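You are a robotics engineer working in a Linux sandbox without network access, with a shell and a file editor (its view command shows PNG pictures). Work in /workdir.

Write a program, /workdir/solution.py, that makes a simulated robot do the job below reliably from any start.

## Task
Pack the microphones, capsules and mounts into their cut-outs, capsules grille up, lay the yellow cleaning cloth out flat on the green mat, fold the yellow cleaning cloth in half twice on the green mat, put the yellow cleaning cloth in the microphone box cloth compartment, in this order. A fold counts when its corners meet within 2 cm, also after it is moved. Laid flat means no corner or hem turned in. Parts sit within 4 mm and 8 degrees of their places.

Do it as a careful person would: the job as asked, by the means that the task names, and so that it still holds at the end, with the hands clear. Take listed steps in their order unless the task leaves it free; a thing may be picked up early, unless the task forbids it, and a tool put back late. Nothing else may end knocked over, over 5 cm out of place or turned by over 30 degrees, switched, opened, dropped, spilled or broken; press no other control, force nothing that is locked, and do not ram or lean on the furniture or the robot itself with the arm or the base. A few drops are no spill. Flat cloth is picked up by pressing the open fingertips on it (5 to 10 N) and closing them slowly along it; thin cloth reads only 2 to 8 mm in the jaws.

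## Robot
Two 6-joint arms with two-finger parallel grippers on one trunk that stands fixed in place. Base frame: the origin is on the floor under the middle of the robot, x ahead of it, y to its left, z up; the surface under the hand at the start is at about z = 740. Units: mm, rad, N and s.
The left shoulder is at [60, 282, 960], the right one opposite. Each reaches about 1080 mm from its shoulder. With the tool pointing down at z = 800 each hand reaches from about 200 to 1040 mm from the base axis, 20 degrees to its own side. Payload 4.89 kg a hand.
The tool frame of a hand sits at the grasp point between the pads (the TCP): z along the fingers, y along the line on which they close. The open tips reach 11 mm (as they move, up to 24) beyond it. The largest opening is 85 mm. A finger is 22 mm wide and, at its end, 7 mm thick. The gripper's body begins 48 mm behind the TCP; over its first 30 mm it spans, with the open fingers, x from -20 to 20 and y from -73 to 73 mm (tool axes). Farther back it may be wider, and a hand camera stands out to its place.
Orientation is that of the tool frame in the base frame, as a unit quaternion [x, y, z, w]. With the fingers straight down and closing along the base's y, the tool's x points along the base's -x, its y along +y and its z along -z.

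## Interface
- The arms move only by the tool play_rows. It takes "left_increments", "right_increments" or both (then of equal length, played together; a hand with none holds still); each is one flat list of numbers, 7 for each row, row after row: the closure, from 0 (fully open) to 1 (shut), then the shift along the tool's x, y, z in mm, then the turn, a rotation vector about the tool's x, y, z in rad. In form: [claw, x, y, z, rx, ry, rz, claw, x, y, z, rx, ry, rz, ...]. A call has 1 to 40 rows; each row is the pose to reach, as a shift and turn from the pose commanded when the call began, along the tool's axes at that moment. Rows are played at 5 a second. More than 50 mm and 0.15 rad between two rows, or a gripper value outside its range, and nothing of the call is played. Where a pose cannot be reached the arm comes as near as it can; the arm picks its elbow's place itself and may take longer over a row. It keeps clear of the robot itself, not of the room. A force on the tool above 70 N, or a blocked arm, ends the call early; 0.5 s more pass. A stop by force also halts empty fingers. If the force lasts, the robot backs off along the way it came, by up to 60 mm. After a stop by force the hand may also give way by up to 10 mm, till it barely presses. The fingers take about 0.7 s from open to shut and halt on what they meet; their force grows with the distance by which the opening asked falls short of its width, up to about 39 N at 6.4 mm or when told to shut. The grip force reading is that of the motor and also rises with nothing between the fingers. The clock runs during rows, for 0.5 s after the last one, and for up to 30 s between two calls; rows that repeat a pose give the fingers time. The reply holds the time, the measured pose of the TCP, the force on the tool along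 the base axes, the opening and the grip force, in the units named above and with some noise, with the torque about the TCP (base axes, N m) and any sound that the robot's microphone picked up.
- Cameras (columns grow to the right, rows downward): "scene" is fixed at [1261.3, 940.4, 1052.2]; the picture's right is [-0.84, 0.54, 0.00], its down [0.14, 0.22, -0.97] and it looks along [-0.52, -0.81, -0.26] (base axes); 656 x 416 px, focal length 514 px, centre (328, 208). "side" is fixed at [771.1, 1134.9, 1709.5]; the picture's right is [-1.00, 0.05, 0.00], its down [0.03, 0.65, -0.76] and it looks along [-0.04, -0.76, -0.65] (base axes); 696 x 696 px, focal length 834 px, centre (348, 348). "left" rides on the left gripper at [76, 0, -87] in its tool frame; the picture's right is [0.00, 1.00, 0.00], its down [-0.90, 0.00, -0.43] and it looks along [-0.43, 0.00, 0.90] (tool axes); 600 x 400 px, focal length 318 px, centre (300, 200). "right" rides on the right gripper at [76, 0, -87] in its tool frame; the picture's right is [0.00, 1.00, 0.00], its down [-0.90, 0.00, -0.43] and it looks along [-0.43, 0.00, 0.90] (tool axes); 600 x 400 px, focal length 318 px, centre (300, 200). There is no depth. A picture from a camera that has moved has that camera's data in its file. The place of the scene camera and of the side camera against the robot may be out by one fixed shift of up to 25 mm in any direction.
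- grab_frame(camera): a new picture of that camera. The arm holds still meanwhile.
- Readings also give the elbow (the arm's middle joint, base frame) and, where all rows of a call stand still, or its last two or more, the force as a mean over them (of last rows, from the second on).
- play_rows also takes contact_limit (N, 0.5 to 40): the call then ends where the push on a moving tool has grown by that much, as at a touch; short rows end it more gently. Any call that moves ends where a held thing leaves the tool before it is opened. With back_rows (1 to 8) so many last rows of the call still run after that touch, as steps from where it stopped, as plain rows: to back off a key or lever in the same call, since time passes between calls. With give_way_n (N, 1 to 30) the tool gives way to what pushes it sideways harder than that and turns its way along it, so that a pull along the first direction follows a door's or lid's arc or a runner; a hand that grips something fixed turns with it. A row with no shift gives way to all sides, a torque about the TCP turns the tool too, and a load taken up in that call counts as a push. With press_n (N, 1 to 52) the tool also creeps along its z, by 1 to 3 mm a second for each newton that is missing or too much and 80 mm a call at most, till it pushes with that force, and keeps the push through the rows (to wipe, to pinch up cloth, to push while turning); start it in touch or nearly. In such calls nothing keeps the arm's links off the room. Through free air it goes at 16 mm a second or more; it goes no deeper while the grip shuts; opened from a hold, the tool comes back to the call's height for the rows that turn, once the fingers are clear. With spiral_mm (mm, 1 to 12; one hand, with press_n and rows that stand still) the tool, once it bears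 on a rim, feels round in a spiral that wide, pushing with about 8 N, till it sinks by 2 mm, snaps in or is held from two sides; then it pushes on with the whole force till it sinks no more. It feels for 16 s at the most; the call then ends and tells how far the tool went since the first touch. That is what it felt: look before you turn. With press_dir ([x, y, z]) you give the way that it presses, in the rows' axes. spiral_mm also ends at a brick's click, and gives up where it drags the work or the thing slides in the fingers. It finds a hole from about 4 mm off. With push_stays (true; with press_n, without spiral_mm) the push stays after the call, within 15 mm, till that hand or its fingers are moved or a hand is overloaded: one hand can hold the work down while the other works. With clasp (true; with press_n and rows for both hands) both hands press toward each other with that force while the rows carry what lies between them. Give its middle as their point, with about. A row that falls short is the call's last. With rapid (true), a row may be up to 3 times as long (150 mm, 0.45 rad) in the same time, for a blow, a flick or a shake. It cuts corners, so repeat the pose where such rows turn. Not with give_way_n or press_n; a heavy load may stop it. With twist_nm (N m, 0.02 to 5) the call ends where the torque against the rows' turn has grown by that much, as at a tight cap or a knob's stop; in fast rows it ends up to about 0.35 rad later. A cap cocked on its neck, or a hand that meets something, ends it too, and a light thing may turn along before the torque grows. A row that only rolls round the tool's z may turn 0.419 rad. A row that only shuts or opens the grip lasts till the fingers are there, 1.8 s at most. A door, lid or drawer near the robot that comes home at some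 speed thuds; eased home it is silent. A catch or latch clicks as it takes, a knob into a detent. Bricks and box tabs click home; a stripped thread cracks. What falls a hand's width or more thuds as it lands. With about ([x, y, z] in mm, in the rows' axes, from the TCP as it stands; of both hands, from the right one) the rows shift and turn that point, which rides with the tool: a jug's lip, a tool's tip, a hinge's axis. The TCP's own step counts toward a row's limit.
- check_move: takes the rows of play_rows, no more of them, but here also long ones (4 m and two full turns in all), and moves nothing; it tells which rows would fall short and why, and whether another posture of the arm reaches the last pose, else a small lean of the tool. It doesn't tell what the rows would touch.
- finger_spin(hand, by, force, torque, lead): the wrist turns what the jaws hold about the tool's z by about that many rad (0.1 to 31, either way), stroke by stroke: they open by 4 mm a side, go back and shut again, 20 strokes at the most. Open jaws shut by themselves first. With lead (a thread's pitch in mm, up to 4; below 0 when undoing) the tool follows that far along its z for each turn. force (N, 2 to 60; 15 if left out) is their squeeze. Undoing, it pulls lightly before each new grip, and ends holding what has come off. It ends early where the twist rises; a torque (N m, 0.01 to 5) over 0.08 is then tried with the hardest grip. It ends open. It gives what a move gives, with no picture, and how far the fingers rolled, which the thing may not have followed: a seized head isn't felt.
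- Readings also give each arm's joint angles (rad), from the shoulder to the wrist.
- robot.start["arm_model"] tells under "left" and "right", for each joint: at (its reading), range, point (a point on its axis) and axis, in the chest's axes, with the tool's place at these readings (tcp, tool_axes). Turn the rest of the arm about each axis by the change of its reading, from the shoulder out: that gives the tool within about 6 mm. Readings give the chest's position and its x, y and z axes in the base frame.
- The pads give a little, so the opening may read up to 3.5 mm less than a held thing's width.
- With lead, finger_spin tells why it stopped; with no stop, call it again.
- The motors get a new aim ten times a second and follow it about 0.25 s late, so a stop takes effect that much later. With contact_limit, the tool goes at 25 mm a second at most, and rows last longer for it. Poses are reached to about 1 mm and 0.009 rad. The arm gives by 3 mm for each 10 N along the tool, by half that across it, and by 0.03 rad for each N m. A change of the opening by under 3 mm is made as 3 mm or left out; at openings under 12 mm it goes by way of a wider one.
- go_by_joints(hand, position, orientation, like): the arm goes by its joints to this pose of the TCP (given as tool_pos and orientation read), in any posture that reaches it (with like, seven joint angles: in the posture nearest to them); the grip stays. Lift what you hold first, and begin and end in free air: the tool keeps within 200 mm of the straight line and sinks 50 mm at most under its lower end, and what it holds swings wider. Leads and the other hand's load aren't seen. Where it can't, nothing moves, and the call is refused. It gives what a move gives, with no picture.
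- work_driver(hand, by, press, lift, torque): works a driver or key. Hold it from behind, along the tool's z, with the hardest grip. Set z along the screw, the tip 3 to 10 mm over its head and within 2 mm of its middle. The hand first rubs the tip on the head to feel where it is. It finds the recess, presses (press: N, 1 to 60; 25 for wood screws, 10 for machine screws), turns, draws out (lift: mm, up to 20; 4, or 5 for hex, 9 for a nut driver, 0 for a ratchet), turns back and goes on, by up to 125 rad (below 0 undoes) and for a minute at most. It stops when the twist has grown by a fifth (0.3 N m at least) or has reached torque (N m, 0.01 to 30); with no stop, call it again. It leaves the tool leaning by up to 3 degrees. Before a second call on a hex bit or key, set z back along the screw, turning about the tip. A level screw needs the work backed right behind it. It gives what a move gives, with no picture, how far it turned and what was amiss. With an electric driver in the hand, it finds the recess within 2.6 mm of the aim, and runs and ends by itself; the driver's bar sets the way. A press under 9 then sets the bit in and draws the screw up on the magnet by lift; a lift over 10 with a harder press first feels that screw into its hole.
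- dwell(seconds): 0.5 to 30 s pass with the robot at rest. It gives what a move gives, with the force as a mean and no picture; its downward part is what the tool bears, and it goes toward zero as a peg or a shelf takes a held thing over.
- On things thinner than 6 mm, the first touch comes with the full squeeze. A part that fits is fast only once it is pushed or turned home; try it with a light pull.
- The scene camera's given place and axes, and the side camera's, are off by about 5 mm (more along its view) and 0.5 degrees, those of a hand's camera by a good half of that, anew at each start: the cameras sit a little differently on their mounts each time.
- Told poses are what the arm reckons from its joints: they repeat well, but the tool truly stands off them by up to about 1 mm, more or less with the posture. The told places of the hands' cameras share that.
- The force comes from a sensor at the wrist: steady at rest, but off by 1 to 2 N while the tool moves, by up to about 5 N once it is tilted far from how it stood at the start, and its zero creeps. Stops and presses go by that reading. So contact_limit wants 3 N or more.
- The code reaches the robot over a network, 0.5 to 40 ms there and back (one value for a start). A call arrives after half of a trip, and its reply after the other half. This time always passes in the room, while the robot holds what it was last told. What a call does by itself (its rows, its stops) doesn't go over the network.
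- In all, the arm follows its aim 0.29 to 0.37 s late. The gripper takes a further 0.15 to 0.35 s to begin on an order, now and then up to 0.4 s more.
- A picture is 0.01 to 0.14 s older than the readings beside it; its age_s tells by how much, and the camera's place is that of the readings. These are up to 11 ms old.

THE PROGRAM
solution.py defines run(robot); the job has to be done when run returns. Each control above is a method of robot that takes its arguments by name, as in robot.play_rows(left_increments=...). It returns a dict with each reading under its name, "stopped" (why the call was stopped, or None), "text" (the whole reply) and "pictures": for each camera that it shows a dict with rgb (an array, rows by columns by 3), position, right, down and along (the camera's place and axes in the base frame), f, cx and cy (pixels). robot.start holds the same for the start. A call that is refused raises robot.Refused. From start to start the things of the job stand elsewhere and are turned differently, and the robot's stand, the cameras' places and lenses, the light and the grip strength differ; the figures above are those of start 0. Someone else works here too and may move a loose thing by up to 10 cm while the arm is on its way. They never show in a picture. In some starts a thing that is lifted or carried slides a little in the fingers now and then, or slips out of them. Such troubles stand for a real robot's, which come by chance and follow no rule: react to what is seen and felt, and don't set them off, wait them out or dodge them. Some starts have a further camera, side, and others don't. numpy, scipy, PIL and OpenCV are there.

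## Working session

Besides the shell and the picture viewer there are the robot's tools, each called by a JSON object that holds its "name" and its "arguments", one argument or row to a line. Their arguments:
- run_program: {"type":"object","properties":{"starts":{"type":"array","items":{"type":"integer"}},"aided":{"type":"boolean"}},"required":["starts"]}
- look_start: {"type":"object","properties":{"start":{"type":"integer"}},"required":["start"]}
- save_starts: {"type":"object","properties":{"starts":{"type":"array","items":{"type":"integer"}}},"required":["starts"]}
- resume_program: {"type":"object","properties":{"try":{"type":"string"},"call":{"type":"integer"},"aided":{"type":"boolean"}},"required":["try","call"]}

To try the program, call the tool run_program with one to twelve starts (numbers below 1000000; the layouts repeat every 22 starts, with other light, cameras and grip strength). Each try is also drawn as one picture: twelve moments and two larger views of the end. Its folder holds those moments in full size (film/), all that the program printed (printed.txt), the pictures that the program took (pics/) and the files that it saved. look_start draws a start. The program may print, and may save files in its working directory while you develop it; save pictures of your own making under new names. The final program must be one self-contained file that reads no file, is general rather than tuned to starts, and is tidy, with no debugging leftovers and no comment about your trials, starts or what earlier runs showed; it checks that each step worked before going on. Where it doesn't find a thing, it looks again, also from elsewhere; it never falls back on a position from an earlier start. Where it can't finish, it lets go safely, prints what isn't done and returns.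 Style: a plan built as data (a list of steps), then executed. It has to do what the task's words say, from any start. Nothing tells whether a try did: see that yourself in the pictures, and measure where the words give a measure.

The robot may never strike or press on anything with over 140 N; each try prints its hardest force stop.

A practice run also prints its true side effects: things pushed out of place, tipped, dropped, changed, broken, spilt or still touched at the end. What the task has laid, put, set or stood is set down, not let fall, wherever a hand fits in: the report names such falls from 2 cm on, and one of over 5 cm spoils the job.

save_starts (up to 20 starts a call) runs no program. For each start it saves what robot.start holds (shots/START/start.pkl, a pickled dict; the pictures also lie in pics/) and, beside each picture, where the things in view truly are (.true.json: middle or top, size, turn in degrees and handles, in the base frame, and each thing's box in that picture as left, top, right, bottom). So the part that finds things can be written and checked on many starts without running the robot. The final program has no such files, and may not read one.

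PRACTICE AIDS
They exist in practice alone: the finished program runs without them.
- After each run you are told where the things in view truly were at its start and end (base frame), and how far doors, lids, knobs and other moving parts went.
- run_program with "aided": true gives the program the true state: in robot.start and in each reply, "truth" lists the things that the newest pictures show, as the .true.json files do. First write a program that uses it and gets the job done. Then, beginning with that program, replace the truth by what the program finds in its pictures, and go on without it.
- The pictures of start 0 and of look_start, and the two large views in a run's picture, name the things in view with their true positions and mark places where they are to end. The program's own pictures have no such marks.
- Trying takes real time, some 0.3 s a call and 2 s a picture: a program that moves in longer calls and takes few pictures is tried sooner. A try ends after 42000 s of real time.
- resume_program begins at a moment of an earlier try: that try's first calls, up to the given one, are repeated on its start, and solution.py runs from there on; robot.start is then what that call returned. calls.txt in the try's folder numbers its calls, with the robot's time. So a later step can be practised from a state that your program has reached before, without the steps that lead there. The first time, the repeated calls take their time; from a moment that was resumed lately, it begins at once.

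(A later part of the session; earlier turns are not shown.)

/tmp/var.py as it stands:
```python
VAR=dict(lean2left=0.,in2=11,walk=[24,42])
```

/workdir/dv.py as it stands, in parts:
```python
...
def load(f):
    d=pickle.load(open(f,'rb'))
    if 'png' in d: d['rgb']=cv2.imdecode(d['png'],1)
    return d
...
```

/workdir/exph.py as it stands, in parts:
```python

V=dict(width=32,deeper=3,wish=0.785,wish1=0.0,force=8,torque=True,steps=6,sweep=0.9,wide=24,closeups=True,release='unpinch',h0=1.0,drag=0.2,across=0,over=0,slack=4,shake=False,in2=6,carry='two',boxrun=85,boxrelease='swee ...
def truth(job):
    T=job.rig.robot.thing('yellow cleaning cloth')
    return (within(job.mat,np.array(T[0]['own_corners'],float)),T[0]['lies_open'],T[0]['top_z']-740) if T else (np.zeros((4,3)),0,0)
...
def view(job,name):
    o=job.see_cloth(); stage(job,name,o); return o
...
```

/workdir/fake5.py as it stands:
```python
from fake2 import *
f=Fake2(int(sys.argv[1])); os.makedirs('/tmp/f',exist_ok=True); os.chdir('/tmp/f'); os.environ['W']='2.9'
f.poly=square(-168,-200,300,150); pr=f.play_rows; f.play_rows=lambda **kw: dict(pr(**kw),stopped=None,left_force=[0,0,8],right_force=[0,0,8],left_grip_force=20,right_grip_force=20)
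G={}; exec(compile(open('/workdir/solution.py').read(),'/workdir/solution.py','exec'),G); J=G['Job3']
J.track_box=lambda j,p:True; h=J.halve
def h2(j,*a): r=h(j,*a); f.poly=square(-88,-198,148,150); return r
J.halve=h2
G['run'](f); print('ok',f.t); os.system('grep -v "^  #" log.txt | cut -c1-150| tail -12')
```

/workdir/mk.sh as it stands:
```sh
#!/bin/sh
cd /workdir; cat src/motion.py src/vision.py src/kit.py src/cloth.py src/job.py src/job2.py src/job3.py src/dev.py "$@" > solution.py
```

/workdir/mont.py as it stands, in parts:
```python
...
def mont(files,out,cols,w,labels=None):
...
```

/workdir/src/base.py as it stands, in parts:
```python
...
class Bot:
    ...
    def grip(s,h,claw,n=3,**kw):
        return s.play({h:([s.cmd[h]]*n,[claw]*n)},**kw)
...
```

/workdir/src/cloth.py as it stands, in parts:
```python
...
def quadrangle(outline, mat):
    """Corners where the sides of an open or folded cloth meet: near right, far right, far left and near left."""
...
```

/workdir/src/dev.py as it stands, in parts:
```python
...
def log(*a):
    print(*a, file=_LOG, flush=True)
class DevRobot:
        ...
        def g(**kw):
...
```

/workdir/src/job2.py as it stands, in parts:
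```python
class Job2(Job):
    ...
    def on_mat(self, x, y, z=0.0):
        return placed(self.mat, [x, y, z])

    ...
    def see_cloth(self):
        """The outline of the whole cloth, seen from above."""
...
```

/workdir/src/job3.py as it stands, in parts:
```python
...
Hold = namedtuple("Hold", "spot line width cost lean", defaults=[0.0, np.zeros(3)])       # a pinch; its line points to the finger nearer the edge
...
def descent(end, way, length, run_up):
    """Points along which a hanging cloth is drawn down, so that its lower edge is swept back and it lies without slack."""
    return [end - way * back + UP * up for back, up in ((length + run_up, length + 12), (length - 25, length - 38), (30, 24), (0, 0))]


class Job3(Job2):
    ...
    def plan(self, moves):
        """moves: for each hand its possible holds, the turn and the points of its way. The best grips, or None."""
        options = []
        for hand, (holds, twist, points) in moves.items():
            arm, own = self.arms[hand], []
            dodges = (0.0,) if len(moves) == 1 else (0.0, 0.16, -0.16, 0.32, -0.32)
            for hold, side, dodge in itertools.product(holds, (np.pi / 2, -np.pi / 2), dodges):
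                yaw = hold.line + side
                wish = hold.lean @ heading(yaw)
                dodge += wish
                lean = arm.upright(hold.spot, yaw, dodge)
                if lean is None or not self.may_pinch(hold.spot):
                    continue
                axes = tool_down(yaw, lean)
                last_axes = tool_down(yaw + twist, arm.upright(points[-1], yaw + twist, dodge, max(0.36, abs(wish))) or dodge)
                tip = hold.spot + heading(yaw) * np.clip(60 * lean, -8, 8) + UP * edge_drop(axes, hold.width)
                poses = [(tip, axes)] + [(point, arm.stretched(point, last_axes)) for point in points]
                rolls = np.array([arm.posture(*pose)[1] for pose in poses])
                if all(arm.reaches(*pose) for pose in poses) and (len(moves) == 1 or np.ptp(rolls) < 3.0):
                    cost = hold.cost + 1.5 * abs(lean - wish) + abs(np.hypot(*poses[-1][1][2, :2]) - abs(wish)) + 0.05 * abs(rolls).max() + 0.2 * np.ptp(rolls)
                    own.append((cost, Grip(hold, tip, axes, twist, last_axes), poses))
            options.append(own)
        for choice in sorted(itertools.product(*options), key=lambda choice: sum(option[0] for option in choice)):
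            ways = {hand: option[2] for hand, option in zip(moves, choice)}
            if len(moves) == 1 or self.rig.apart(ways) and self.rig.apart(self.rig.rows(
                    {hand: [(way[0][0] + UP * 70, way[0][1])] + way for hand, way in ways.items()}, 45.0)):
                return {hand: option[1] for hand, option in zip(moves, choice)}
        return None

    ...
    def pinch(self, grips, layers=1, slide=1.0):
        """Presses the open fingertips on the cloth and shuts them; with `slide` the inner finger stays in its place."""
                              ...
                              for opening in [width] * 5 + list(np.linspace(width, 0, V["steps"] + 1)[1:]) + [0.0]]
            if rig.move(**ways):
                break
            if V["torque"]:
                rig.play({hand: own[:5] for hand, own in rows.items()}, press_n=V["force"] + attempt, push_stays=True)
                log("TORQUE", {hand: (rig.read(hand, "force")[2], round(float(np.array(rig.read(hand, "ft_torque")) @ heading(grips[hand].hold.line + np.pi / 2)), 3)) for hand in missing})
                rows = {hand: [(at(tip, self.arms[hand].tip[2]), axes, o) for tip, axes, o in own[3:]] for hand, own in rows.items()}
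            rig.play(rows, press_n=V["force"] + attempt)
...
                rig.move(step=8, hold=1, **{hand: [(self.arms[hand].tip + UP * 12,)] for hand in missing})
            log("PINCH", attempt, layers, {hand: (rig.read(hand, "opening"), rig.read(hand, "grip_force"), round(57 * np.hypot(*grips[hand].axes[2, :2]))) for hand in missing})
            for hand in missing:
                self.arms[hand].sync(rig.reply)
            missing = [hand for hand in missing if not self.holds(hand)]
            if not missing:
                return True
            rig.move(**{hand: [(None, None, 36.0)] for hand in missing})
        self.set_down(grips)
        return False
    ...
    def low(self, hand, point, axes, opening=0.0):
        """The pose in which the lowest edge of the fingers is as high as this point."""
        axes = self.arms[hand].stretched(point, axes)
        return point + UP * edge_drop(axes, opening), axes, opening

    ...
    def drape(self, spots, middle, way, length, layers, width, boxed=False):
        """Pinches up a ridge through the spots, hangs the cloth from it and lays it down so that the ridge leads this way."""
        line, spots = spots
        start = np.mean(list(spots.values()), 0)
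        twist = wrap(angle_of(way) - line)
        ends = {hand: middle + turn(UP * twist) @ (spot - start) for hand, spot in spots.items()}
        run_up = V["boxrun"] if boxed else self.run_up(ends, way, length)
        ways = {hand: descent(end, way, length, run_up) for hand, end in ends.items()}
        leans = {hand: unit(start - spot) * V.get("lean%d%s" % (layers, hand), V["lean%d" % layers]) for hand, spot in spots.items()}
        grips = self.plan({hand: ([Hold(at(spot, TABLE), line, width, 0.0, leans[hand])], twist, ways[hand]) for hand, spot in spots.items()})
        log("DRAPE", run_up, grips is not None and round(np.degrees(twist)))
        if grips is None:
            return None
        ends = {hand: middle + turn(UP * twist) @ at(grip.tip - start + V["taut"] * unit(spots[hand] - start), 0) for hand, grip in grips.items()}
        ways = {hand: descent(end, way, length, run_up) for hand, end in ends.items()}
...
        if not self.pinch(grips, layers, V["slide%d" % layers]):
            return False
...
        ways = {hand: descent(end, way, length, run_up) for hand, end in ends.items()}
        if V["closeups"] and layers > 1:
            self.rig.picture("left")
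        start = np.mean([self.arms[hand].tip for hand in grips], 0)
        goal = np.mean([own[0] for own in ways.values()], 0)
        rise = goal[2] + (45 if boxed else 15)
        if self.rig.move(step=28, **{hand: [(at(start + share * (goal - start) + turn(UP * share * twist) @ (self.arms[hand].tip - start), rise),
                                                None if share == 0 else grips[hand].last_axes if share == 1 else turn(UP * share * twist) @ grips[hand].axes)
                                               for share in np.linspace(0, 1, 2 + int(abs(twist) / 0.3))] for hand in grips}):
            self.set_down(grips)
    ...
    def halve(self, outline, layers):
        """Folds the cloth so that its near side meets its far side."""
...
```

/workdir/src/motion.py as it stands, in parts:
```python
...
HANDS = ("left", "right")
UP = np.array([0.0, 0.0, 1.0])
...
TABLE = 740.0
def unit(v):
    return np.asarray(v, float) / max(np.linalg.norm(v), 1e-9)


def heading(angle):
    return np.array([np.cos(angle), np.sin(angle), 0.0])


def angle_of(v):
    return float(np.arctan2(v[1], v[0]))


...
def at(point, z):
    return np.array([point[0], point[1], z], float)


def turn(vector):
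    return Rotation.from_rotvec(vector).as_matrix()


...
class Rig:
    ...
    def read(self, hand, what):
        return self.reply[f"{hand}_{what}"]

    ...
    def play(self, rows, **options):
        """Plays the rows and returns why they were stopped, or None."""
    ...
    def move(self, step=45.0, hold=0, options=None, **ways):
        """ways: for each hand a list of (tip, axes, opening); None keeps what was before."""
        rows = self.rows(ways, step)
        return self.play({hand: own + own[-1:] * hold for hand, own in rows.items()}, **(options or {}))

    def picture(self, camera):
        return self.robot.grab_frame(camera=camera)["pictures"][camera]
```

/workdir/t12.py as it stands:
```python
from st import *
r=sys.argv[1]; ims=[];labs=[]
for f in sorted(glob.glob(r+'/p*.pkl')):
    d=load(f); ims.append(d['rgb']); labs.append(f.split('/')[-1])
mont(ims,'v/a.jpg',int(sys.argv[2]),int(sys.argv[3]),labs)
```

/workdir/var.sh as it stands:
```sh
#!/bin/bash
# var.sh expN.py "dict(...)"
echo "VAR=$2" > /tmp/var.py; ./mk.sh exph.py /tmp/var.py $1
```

View /workdir/v/a.jpg

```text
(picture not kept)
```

```bash
cd /workdir
python3 - <<'E'
s=open('src/job3.py').read()
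s=s.replace('''leans = {hand: unit(start - spot) * V["lean%d" % layers] for''','''leans = {hand: unit(start - spot) * V.get("lean%d%s" % (layers, hand), V["lean%d" % layers]) for''')
s=s.replace('''        if not self.pinch(grips, layers, V["slide%d" % layers]):
            return False
''','''        before = {hand: grip.tip for hand, grip in grips.items()}
        if layers == 2 and "prepare" in V:
            grips = V["prepare"](self, grips)
        if not self.pinch(grips, layers, V["slide%d" % layers]):
            return False
        if layers == 2 and "mend" in V:
            grips = V["mend"](self, grips)
        ends = {hand: ends[hand] + turn(UP * twist) @ at(grip.tip - before[hand], 0) for hand, grip in grips.items()}
        ways = {hand: descent(end, way, length, run_up) for hand, end in ends.items()}
''')
s=s.replace('''            rig.move(step=8, hold=1, **{hand: [(self.arms[hand].tip + UP * 12,)] for hand in missing})
''','''            self.pressed = {hand: self.arms[hand].tip.copy() for hand in missing}
            if layers != 2 or "mend" not in V:
                rig.move(step=8, hold=1, **{hand: [(self.arms[hand].tip + UP * 12,)] for hand in missing})
''')
open('src/job3.py','w').write(s)
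s=open('exph.py').read()
s=s.replace("shift2=3","shift2=0")
open('exph.py','w').write(s)
E
cat > exp18.py <<'E'
def spreadof(job):
    c=truth(job)[0][:,:2]; return np.linalg.norm(c[:,None]-c,axis=2).max()
def walk(job,grips):
    rig=job.rig; g=grips['left']; inward=unit(at(grips['right'].tip-g.tip,0)); low=job.pressed['left']+UP*V.get('up',1.5); rig.picture('left')
    for d in V['walk']:
        rig.move(left=[(at(job.arms['left'].tip,low[2]),None,0.)]); rig.move(left=[(None,None,V.get('gap',14.))])
        rig.move(step=8,left=[(low+inward*d,)]); rig.picture('left')
        rig.move(hold=2,left=[(None,None,0.)]); log('WALK',d,rig.read('left','opening'),rig.read('left','grip_force'),rig.read('left','force')); rig.picture('left')
        if 2.4<rig.read('left','opening'): break
    rig.move(step=8,hold=1,**{h:[(job.arms[h].tip+UP*12,)] for h in HANDS}); log('LIFTED',[rig.read(h,'opening') for h in HANDS])
    return dict(grips,left=g._replace(tip=g.tip+inward*d))
def main(robot):
    job=Job3(robot); job.errors['left']=np.r_[-3.3,0.2,2.5,np.radians([-0.25,0.2,0.26])]; job.mat=np.r_[846.3,348.7,np.radians(-45)]; job.box=np.r_[607,68,np.radians(-134)]
    job.cloth=job.on_mat(-20,-120); V.update(VAR); log('VAR',VAR); V['mend']=walk
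    o=view(job,'fold1'); job.halve(o,2); o=view(job,'fold2'); log('SPREADOF',spreadof(job))
E
./var.sh exp18.py "dict(lean2left=0.,in2=11,walk=[24,42])"; python3 fake5.py 1 | tail
```

```text
VAR {'lean2left': 0.0, 'in2': 11, 'walk': [24, 42]}
STAGE {'name': 'fold1', 'pic': 1, 't': 2.5, 'true': [[21.0, 220.0, 1.0], [-30.0, 304.0, 0.0], [-102.0, 421.0, 3.0], [-74.0, 225.0, 2.0]], 'open': 0.29
DRAPE 75 0
TORQUE {'left': (8, 0.0), 'right': (8, 0.0)}
PINCH 0 2 {'left': (2.9, 20, 0), 'right': (2.9, 20, 24)}
WALK 24 2.9 20 [0, 0, 8]
LIFTED [2.9, 2.9]
STAGE {'name': 'fold2', 'pic': 8, 't': 28.8, 'true': [[21.0, 220.0, 1.0], [-30.0, 304.0, 0.0], [-102.0, 421.0, 3.0], [-74.0, 225.0, 2.0]], 'open': 0.2
SPREADOF 236.48467180770936
ok 28.8
```

{"name": "resume_program", "arguments": {
  "try": "018_start1",
  "call": 174,
  "aided": true
}}

```text
start 1: the program ran to its end; ended at 385 s after 22 calls; force stops 0; side effects: none; picture: runs/026_start1/film.png
truly, at the start (base frame, mm): microphone box middle [725.0, 58.0, 754.0], turned -124.0 degrees; pencil microphone middle [788.0, 46.0, 758.0], turned -30.0 degrees; microphone capsule middle [730.0, -39.0, 762.0], turned 56.0 degrees; swivel mount middle [762.0, 100.0, 764.0], turned -38.0 degrees; pencil microphone middle [830.0, 9.0, 758.0], turned -37.0 degrees; microphone capsule middle [778.0, -71.0, 762.0], turned 56.0 degrees; swivel mount middle [715.0, 29.0, 764.0], turned -31.0 degrees; yellow cleaning cloth middle [1033.0, 603.0, 757.0], its own corners [[1017.0, 489.0, 741.0], [1040.0, 585.0, 740.0], [1072.0, 719.0, 743.0], [953.0, 560.0, 742.0]], 29% lying open; green mat top [845.0, 350.0, 740.0], turned -135.0 degrees; microphone box cloth compartment top [777.0, 23.0, 748.0],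 turned -124.0 degrees; red jack plug middle [661.0, -234.0, 747.0], turned -135.0 degrees; blue jack plug middle [637.0, -258.0, 747.0], turned -135.0 degrees; red jack plug middle [687.0, -209.0, 747.0], turned -135.0 degrees; blue jack plug middle [612.0, -284.0, 747.0], turned -135.0 degrees; red jack lead middle [592.0, -140.0, 743.0]; blue jack lead middle [543.0, -189.0, 743.0]
truly, at the end (base frame, mm): microphone box middle [607.0, 68.0, 754.0], turned -134.0 degrees; pencil microphone middle [546.0, 190.0, 758.0], turned -44.0 degrees; microphone capsule middle [483.0, 124.0, 762.0], turned 44.0 degrees; swivel mount middle [492.0, 52.0, 764.0], turned -135.0 degrees; pencil microphone middle [583.0, 155.0, 759.0], turned -44.0 degrees; microphone capsule middle [518.0, 89.0, 762.0], turned 43.0 degrees; swivel mount middle [448.0, 94.0, 764.0], turned -135.0 degrees; yellow cleaning cloth middle [745.0, 251.0, 748.0], its own corners [[839.0, 261.0, 741.0], [836.0, 269.0, 741.0], [830.0, 220.0, 741.0], [826.0, 195.0, 743.0]], 27% lying open; green mat top [845.0, 350.0, 740.0], turned -135.0 degrees; microphone box cloth compartment top [653.0, 24.0, 748.0], turned -134.0 degrees; blue jack plug middle [612.0, -284.0, 747.0], turned -135.0 degrees; blue jack lead middle [543.0, -189.0, 743.0]; blue jack plug middle [637.0, -258.0, 747.0], turned -135.0 degrees; red jack plug middle [661.0, -234.0, 747.0], turned -135.0 degrees; red jack lead middle [592.0, -140.0, 743.0]
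```

```bash
cd /workdir; R=$(ls -d runs/* | tail -1); echo $R; cat $R/log.txt | cut -c1-170; python3 t12.py $R 3 600
```

```text
runs/026_start1
VAR {'lean2left': 0.0, 'in2': 11, 'walk': [24, 42]}
  #1 t=344.1 n=4 l [733.9, 291.1, 1186.6] F[-0.1, -0.6, 0.1] o85.1 g0.1
  #2 pic p001 left [[897, 218, 755], [696, 425, 748], [688, 429, 741], [895, 219, 747]] 0.52 755.0
STAGE {'name': 'fold1', 'pic': 1, 't': 344.1, 'true': [[128.0, -57.0, 15.0], [-160.0, -52.0, 8.0], [-169.0, -55.0, 1.0], [126.0, -57.0, 7.0]], 'open': 0.52, 'top': 15.0, 
DRAPE 75 1
  #3 t=349.1 n=20 l [790.0, 318.6, 766.5] F[0.3, -0.1, 0.4] o44.5 g0.1 r [692.6, 225.0, 770.2] F[0.6, -0.6, -0.2] o44.5 g0.0
  #4 t=350.8 n=5 l [790.1, 318.7, 763.8] F[-1.7, -0.4, 8.1] o44.5 g1.0 r [696.3, 228.4, 765.4] F[-0.9, -1.8, 9.2] o44.8 g1.4
TORQUE {'left': (8.1, 0.056), 'right': (9.2, -0.111)}
  #5 t=358.5 n=9 l [790.7, 316.8, 766.3] F[-1.0, -0.2, 7.7] o1.9 g33.7 r [694.8, 223.4, 767.8] F[1.3, 1.1, 9.0] o6.4 g4.5
PINCH 0 2 {'left': (1.9, 33.7, 0), 'right': (6.4, 4.5, 24)}
  #6 pic p002 left [[885, 227, 753], [705, 407, 748], [699, 413, 741], [883, 227, 748]] 0.45 760.0
  #7 t=359.4 n=1 l [790.5, 317.0, 766.4] F[0.9, -1.5, 6.0] o1.9 g33.9
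  #8 t=361.1 n=1 l [790.2, 317.0, 766.7] F[-0.1, -0.2, 2.0] o14.1 g0.1
  #9 t=362.3 n=3 l [773.1, 300.3, 766.2] F[1.3, 1.4, 6.4] o14.1 g0.1
  #10 pic p003 left [[879, 217, 756], [692, 403, 746], [685, 410, 741], [877, 218, 751]] 0.43 764.0
  #11 t=368.4 n=3 l [772.9, 300.2, 766.1] F[1.1, -0.1, 5.9] o2.6 g5.4
WALK 24 2.6 5.4 [1.1, -0.1, 5.9]
  #12 pic p004 left [[877, 222, 756], [695, 402, 748], [689, 409, 741], [876, 222, 751]] 0.43 765.0
  #13 t=370.4 n=3 l [772.5, 299.7, 775.2] F[0.2, -0.1, -0.4] o2.6 g6.4 r [693.9, 222.3, 773.8] F[0.2, 0.2, -0.7] o1.9 g33.9
LIFTED [2.6, 1.9]
  #14 pic p005 left [[877, 221, 755], [695, 402, 748], [688, 409, 741], [876, 220, 748]] 0.43 773.0
  #15 t=373.6 n=12 l [884.3, 196.2, 924.7] F[0.4, 0.0, -0.4] o2.6 g6.3 r [807.4, 117.8, 921.1] F[0.6, -0.1, -0.5] o1.9 g34.2
  #16 pic p006 scene [[905, 197, 771], [869, 228, 779], [830, 188, 741], [888, 144, 741]] 0.1 915.0
  #17 t=377.1 n=14 l [739.7, 342.2, 768.1] F[0.3, -0.3, 0.2] o2.6 g6.5 r [660.3, 261.4, 769.8] F[1.2, -1.0, 2.2] o2.6 g34.0
  #18 pic p007 left [[839, 259, 741], [837, 268, 741], [829, 217, 741], [825, 193, 746]] 0.25 768.0
  #19 t=378.6 n=4 l [731.1, 351.6, 767.8] F[0.3, -0.1, 0.3] o26.2 g0.0 r [651.2, 271.0, 769.3] F[0.6, -0.5, -0.2] o26.2 g0.1
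  #20 t=380.3 n=5 l [730.9, 351.7, 838.2] F[0.2, 0.0, 0.1] o26.2 g0.1 r [651.2, 271.1, 839.0] F[0.4, -0.4, -0.7] o26.2 g0.1
  #21 t=385.0 n=20 l [739.2, 283.1, 1181.1] F[0.0, -0.1, 0.0] o85.1 g0.1 r [400.0, -378.0, 1060.1] F[0.4, -0.9, -0.5] o85.1 g0.1
  #22 pic p008 left [[839, 261, 741], [836, 269, 741], [830, 220, 741], [826, 195, 743]] 0.27 767.0
STAGE {'name': 'fold2', 'pic': 8, 't': 385.0, 'true': [[57.0, -67.0, 1.0], [49.0, -64.0, 1.0], [79.0, -103.0, 1.0], [94.0, -123.0, 3.0]], 'open': 0.27, 'top': 27.0, 'area
SPREADOF 74.67261881037788
```

View /workdir/v/a.jpg

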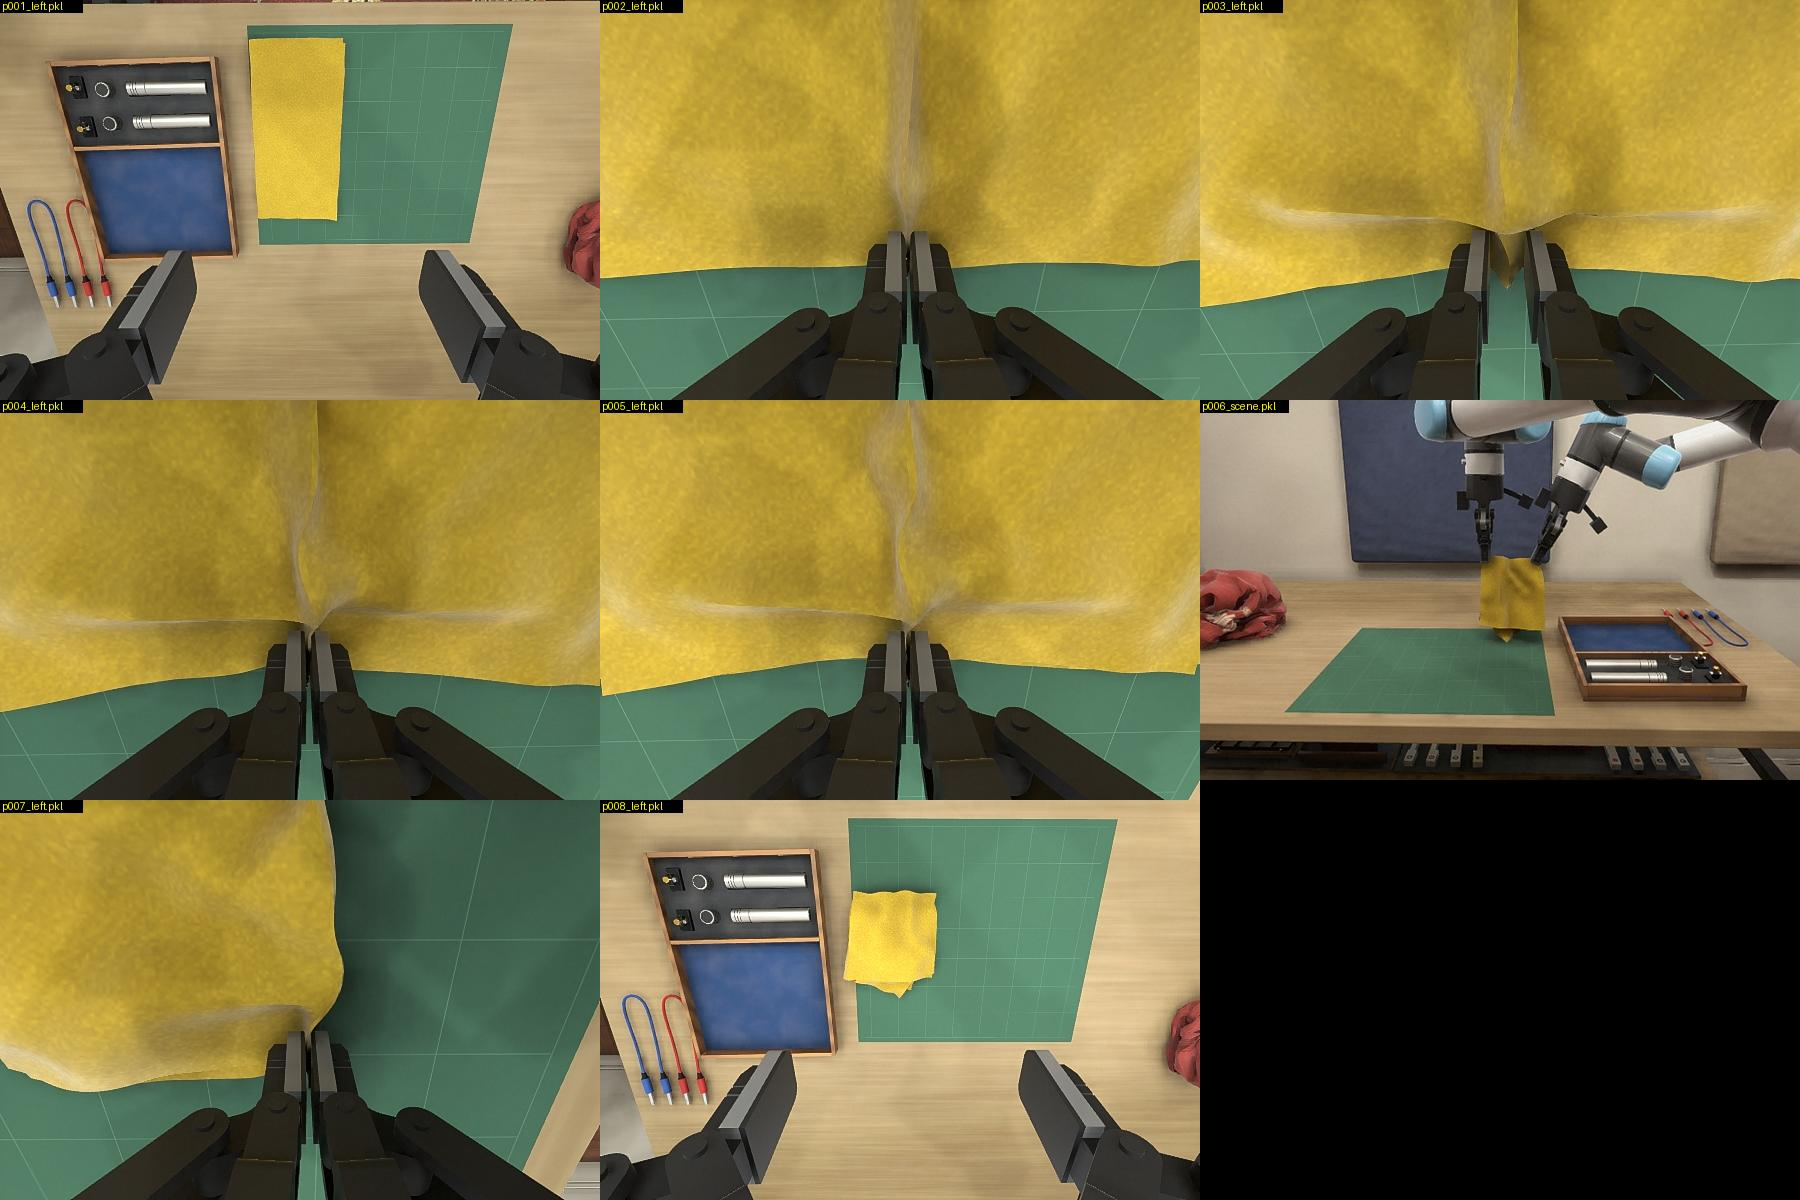

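```bash
cd /workdir
python3 - <<'E'
s=open('src/job3.py').read()
s=s.replace('''                wish = hold.lean @ heading(yaw)
''','''                wish = hold.lean @ heading(yaw)
                if V.get("outward") and wish > 0:
                    continue
''')
open('src/job3.py','w').write(s)
E
cat > exp19.py <<'E'
def main(robot):
    job=Job3(robot); job.errors['left']=np.r_[-3.3,0.2,2.5,np.radians([-0.25,0.2,0.26])]; job.mat=np.r_[846.3,348.7,np.radians(-45)]; job.box=np.r_[607,68,np.radians(-134)]
    job.cloth=job.on_mat(-20,-120); V['outward']=True; width=44
    rig=job.rig; o=job.see_cloth(); q=quadrangle(o,job.mat)
    ax=unit(q[1].point+q[2].point-q[0].point-q[3].point); ay=np.cross(UP,ax); mid=np.mean([k.point for k in q],0)
    spots={'left':(q[2].point+q[3].point)/2-ay*8,'right':(q[0].point+q[1].point)/2+ay*10}; line=angle_of(-ax)
    grips=job.plan({h:([Hold(at(s,TABLE),line,width,0.,unit(mid-s)*0.16)],0.,[at(s,TABLE+20)]) for h,s in spots.items()})
    T={h:g.tip+UP*5 for h,g in grips.items()}
    rig.move(**{h:[(at(job.arms[h].tip,max(job.arms[h].tip[2],TABLE+60)),),(T[h]+UP*70,g.axes,width),(T[h]+UP*28,),(T[h]+UP*9,),(T[h],)] for h,g in grips.items()})
    rig.play({h:[(T[h],g.axes,width)]*5 for h,g in grips.items()},press_n=7,push_stays=True)
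    for ws in ([44,38,32],[32,26,20],[20,16,12],[12,8,8],[8,4.5,4.5]):
        rig.play({h:[(job.arms[h].tip,g.axes,w) for w in ws] for h,g in grips.items()},press_n=7,push_stays=True); rig.picture('left')
    rig.move(step=8,hold=1,**{h:[(job.arms[h].tip+UP*16,None,4.5)] for h in HANDS}); rig.picture('left')
    rig.move(step=20,hold=1,**{h:[(job.arms[h].tip+UP*45,None,4.5)] for h in HANDS}); rig.picture('left')
    rig.move(hold=2,**{h:[(None,None,0.)] for h in HANDS}); rig.picture('left')
    rig.move(step=25,hold=1,**{h:[(job.arms[h].tip+UP*100,None,0.)] for h in HANDS}); rig.picture('left'); rig.picture('scene')
E
./var.sh exp19.py "0"; python3 fake5.py 1 | tail -3
cat > t18.py <<'E'
from st import *
ims=[];labs=[]
for f in sorted(glob.glob(sys.argv[1]+'/p*.pkl'))[1:]:
    d=load(f); ims.append(cv2.resize(d['rgb'][150:350,190:410],None,fx=2,fy=2,interpolation=cv2.INTER_CUBIC) if 'scene' not in f else d['rgb'][60:260,220:440]); labs.append(f.split('/')[-1])
mont(ims,'v/a.jpg',4,480,labs)
E
```

```text
EXC AttributeError("'NoneType' object has no attribute 'items'")
ok 2.5
```

{"name": "resume_program", "arguments": {
  "try": "018_start1",
  "call": 174,
  "aided": true
}}

```text
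start 1: the program ran to its end; ended at 344 s after 2 calls; force stops 0; side effects: none; picture: runs/027_start1/film.png
truly, at the start (base frame, mm): microphone box middle [725.0, 58.0, 754.0], turned -124.0 degrees; pencil microphone middle [788.0, 46.0, 758.0], turned -30.0 degrees; microphone capsule middle [730.0, -39.0, 762.0], turned 56.0 degrees; swivel mount middle [762.0, 100.0, 764.0], turned -38.0 degrees; pencil microphone middle [830.0, 9.0, 758.0], turned -37.0 degrees; microphone capsule middle [778.0, -71.0, 762.0], turned 56.0 degrees; swivel mount middle [715.0, 29.0, 764.0], turned -31.0 degrees; yellow cleaning cloth middle [1033.0, 603.0, 757.0], its own corners [[1017.0, 489.0, 741.0], [1040.0, 585.0, 740.0], [1072.0, 719.0, 743.0], [953.0, 560.0, 742.0]], 29% lying open; green mat top [845.0, 350.0, 740.0], turned -135.0 degrees; microphone box cloth compartment top [777.0, 23.0, 748.0], turned -124.0 degrees; red jack plug middle [661.0, -234.0, 747.0], turned -135.0 degrees; blue jack plug middle [637.0, -258.0, 747.0], turned -135.0 degrees; red jack plug middle [687.0, -209.0, 747.0], turned -135.0 degrees; blue jack plug middle [612.0, -284.0, 747.0], turned -135.0 degrees; red jack lead middle [592.0, -140.0, 743.0]; blue jack lead middle [543.0, -189.0, 743.0]
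truly, at the end (base frame, mm): microphone box middle [607.0, 68.0, 754.0], turned -134.0 degrees; pencil microphone middle [546.0, 190.0, 758.0], turned -44.0 degrees; microphone capsule middle [483.0, 124.0, 762.0], turned 44.0 degrees; swivel mount middle [492.0, 52.0, 764.0], turned -135.0 degrees; pencil microphone middle [583.0, 155.0, 759.0], turned -44.0 degrees; microphone capsule middle [518.0, 89.0, 762.0], turned 43.0 degrees; swivel mount middle [448.0, 94.0, 764.0], turned -135.0 degrees; yellow cleaning cloth middle [745.0, 276.0, 742.0], its own corners [[897.0, 218.0, 755.0], [696.0, 425.0, 748.0], [688.0, 429.0, 741.0], [895.0, 219.0, 747.0]], 52% lying open; green mat top [845.0, 350.0, 740.0], turned -135.0 degrees; microphone box cloth compartment top [653.0, 24.0, 748.0], turned -134.0 degrees; blue jack plug middle [612.0, -284.0, 747.0], turned -135.0 degrees; blue jack lead middle [543.0, -189.0, 743.0]; blue jack plug middle [637.0, -258.0, 747.0], turned -135.0 degrees; red jack plug middle [661.0, -234.0, 747.0], turned -135.0 degrees; red jack lead middle [592.0, -140.0, 743.0]
EXC AttributeError("'NoneType' object has no attribute 'items'")
```

```bash
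cd /workdir; R=$(ls -d runs/* | tail -1); echo $R; cat $R/log.txt | cut -c1-170; python3 t18.py $R
```

```text
runs/027_start1
  #1 t=344.1 n=4 l [733.9, 291.1, 1186.6] F[-0.1, -0.5, 0.2] o85.1 g0.1
  #2 pic p001 left [[897, 218, 755], [696, 425, 748], [688, 429, 741], [895, 219, 747]] 0.52 755.0
Traceback (most recent call last):
  File "solution.py", line 1491, in run
    try: main(DevRobot(robot))
         ~~~~^^^^^^^^^^^^^^^^^
  File "solution.py", line 1531, in main
    T={h:g.tip+UP*5 for h,g in grips.items()}
                               ^^^^^^^^^^^
AttributeError: 'NoneType' object has no attribute 'items'
Traceback (most recent call last):
  File "/workdir/t18.py", line 5, in <module>
    mont(ims,'v/a.jpg',4,480,labs)
    ~~~~^^^^^^^^^^^^^^^^^^^^^^^^^^
  File "/workdir/mont.py", line 6, in mont
    h=max(i.height for i in ims)
ValueError: max() iterable argument is empty
```

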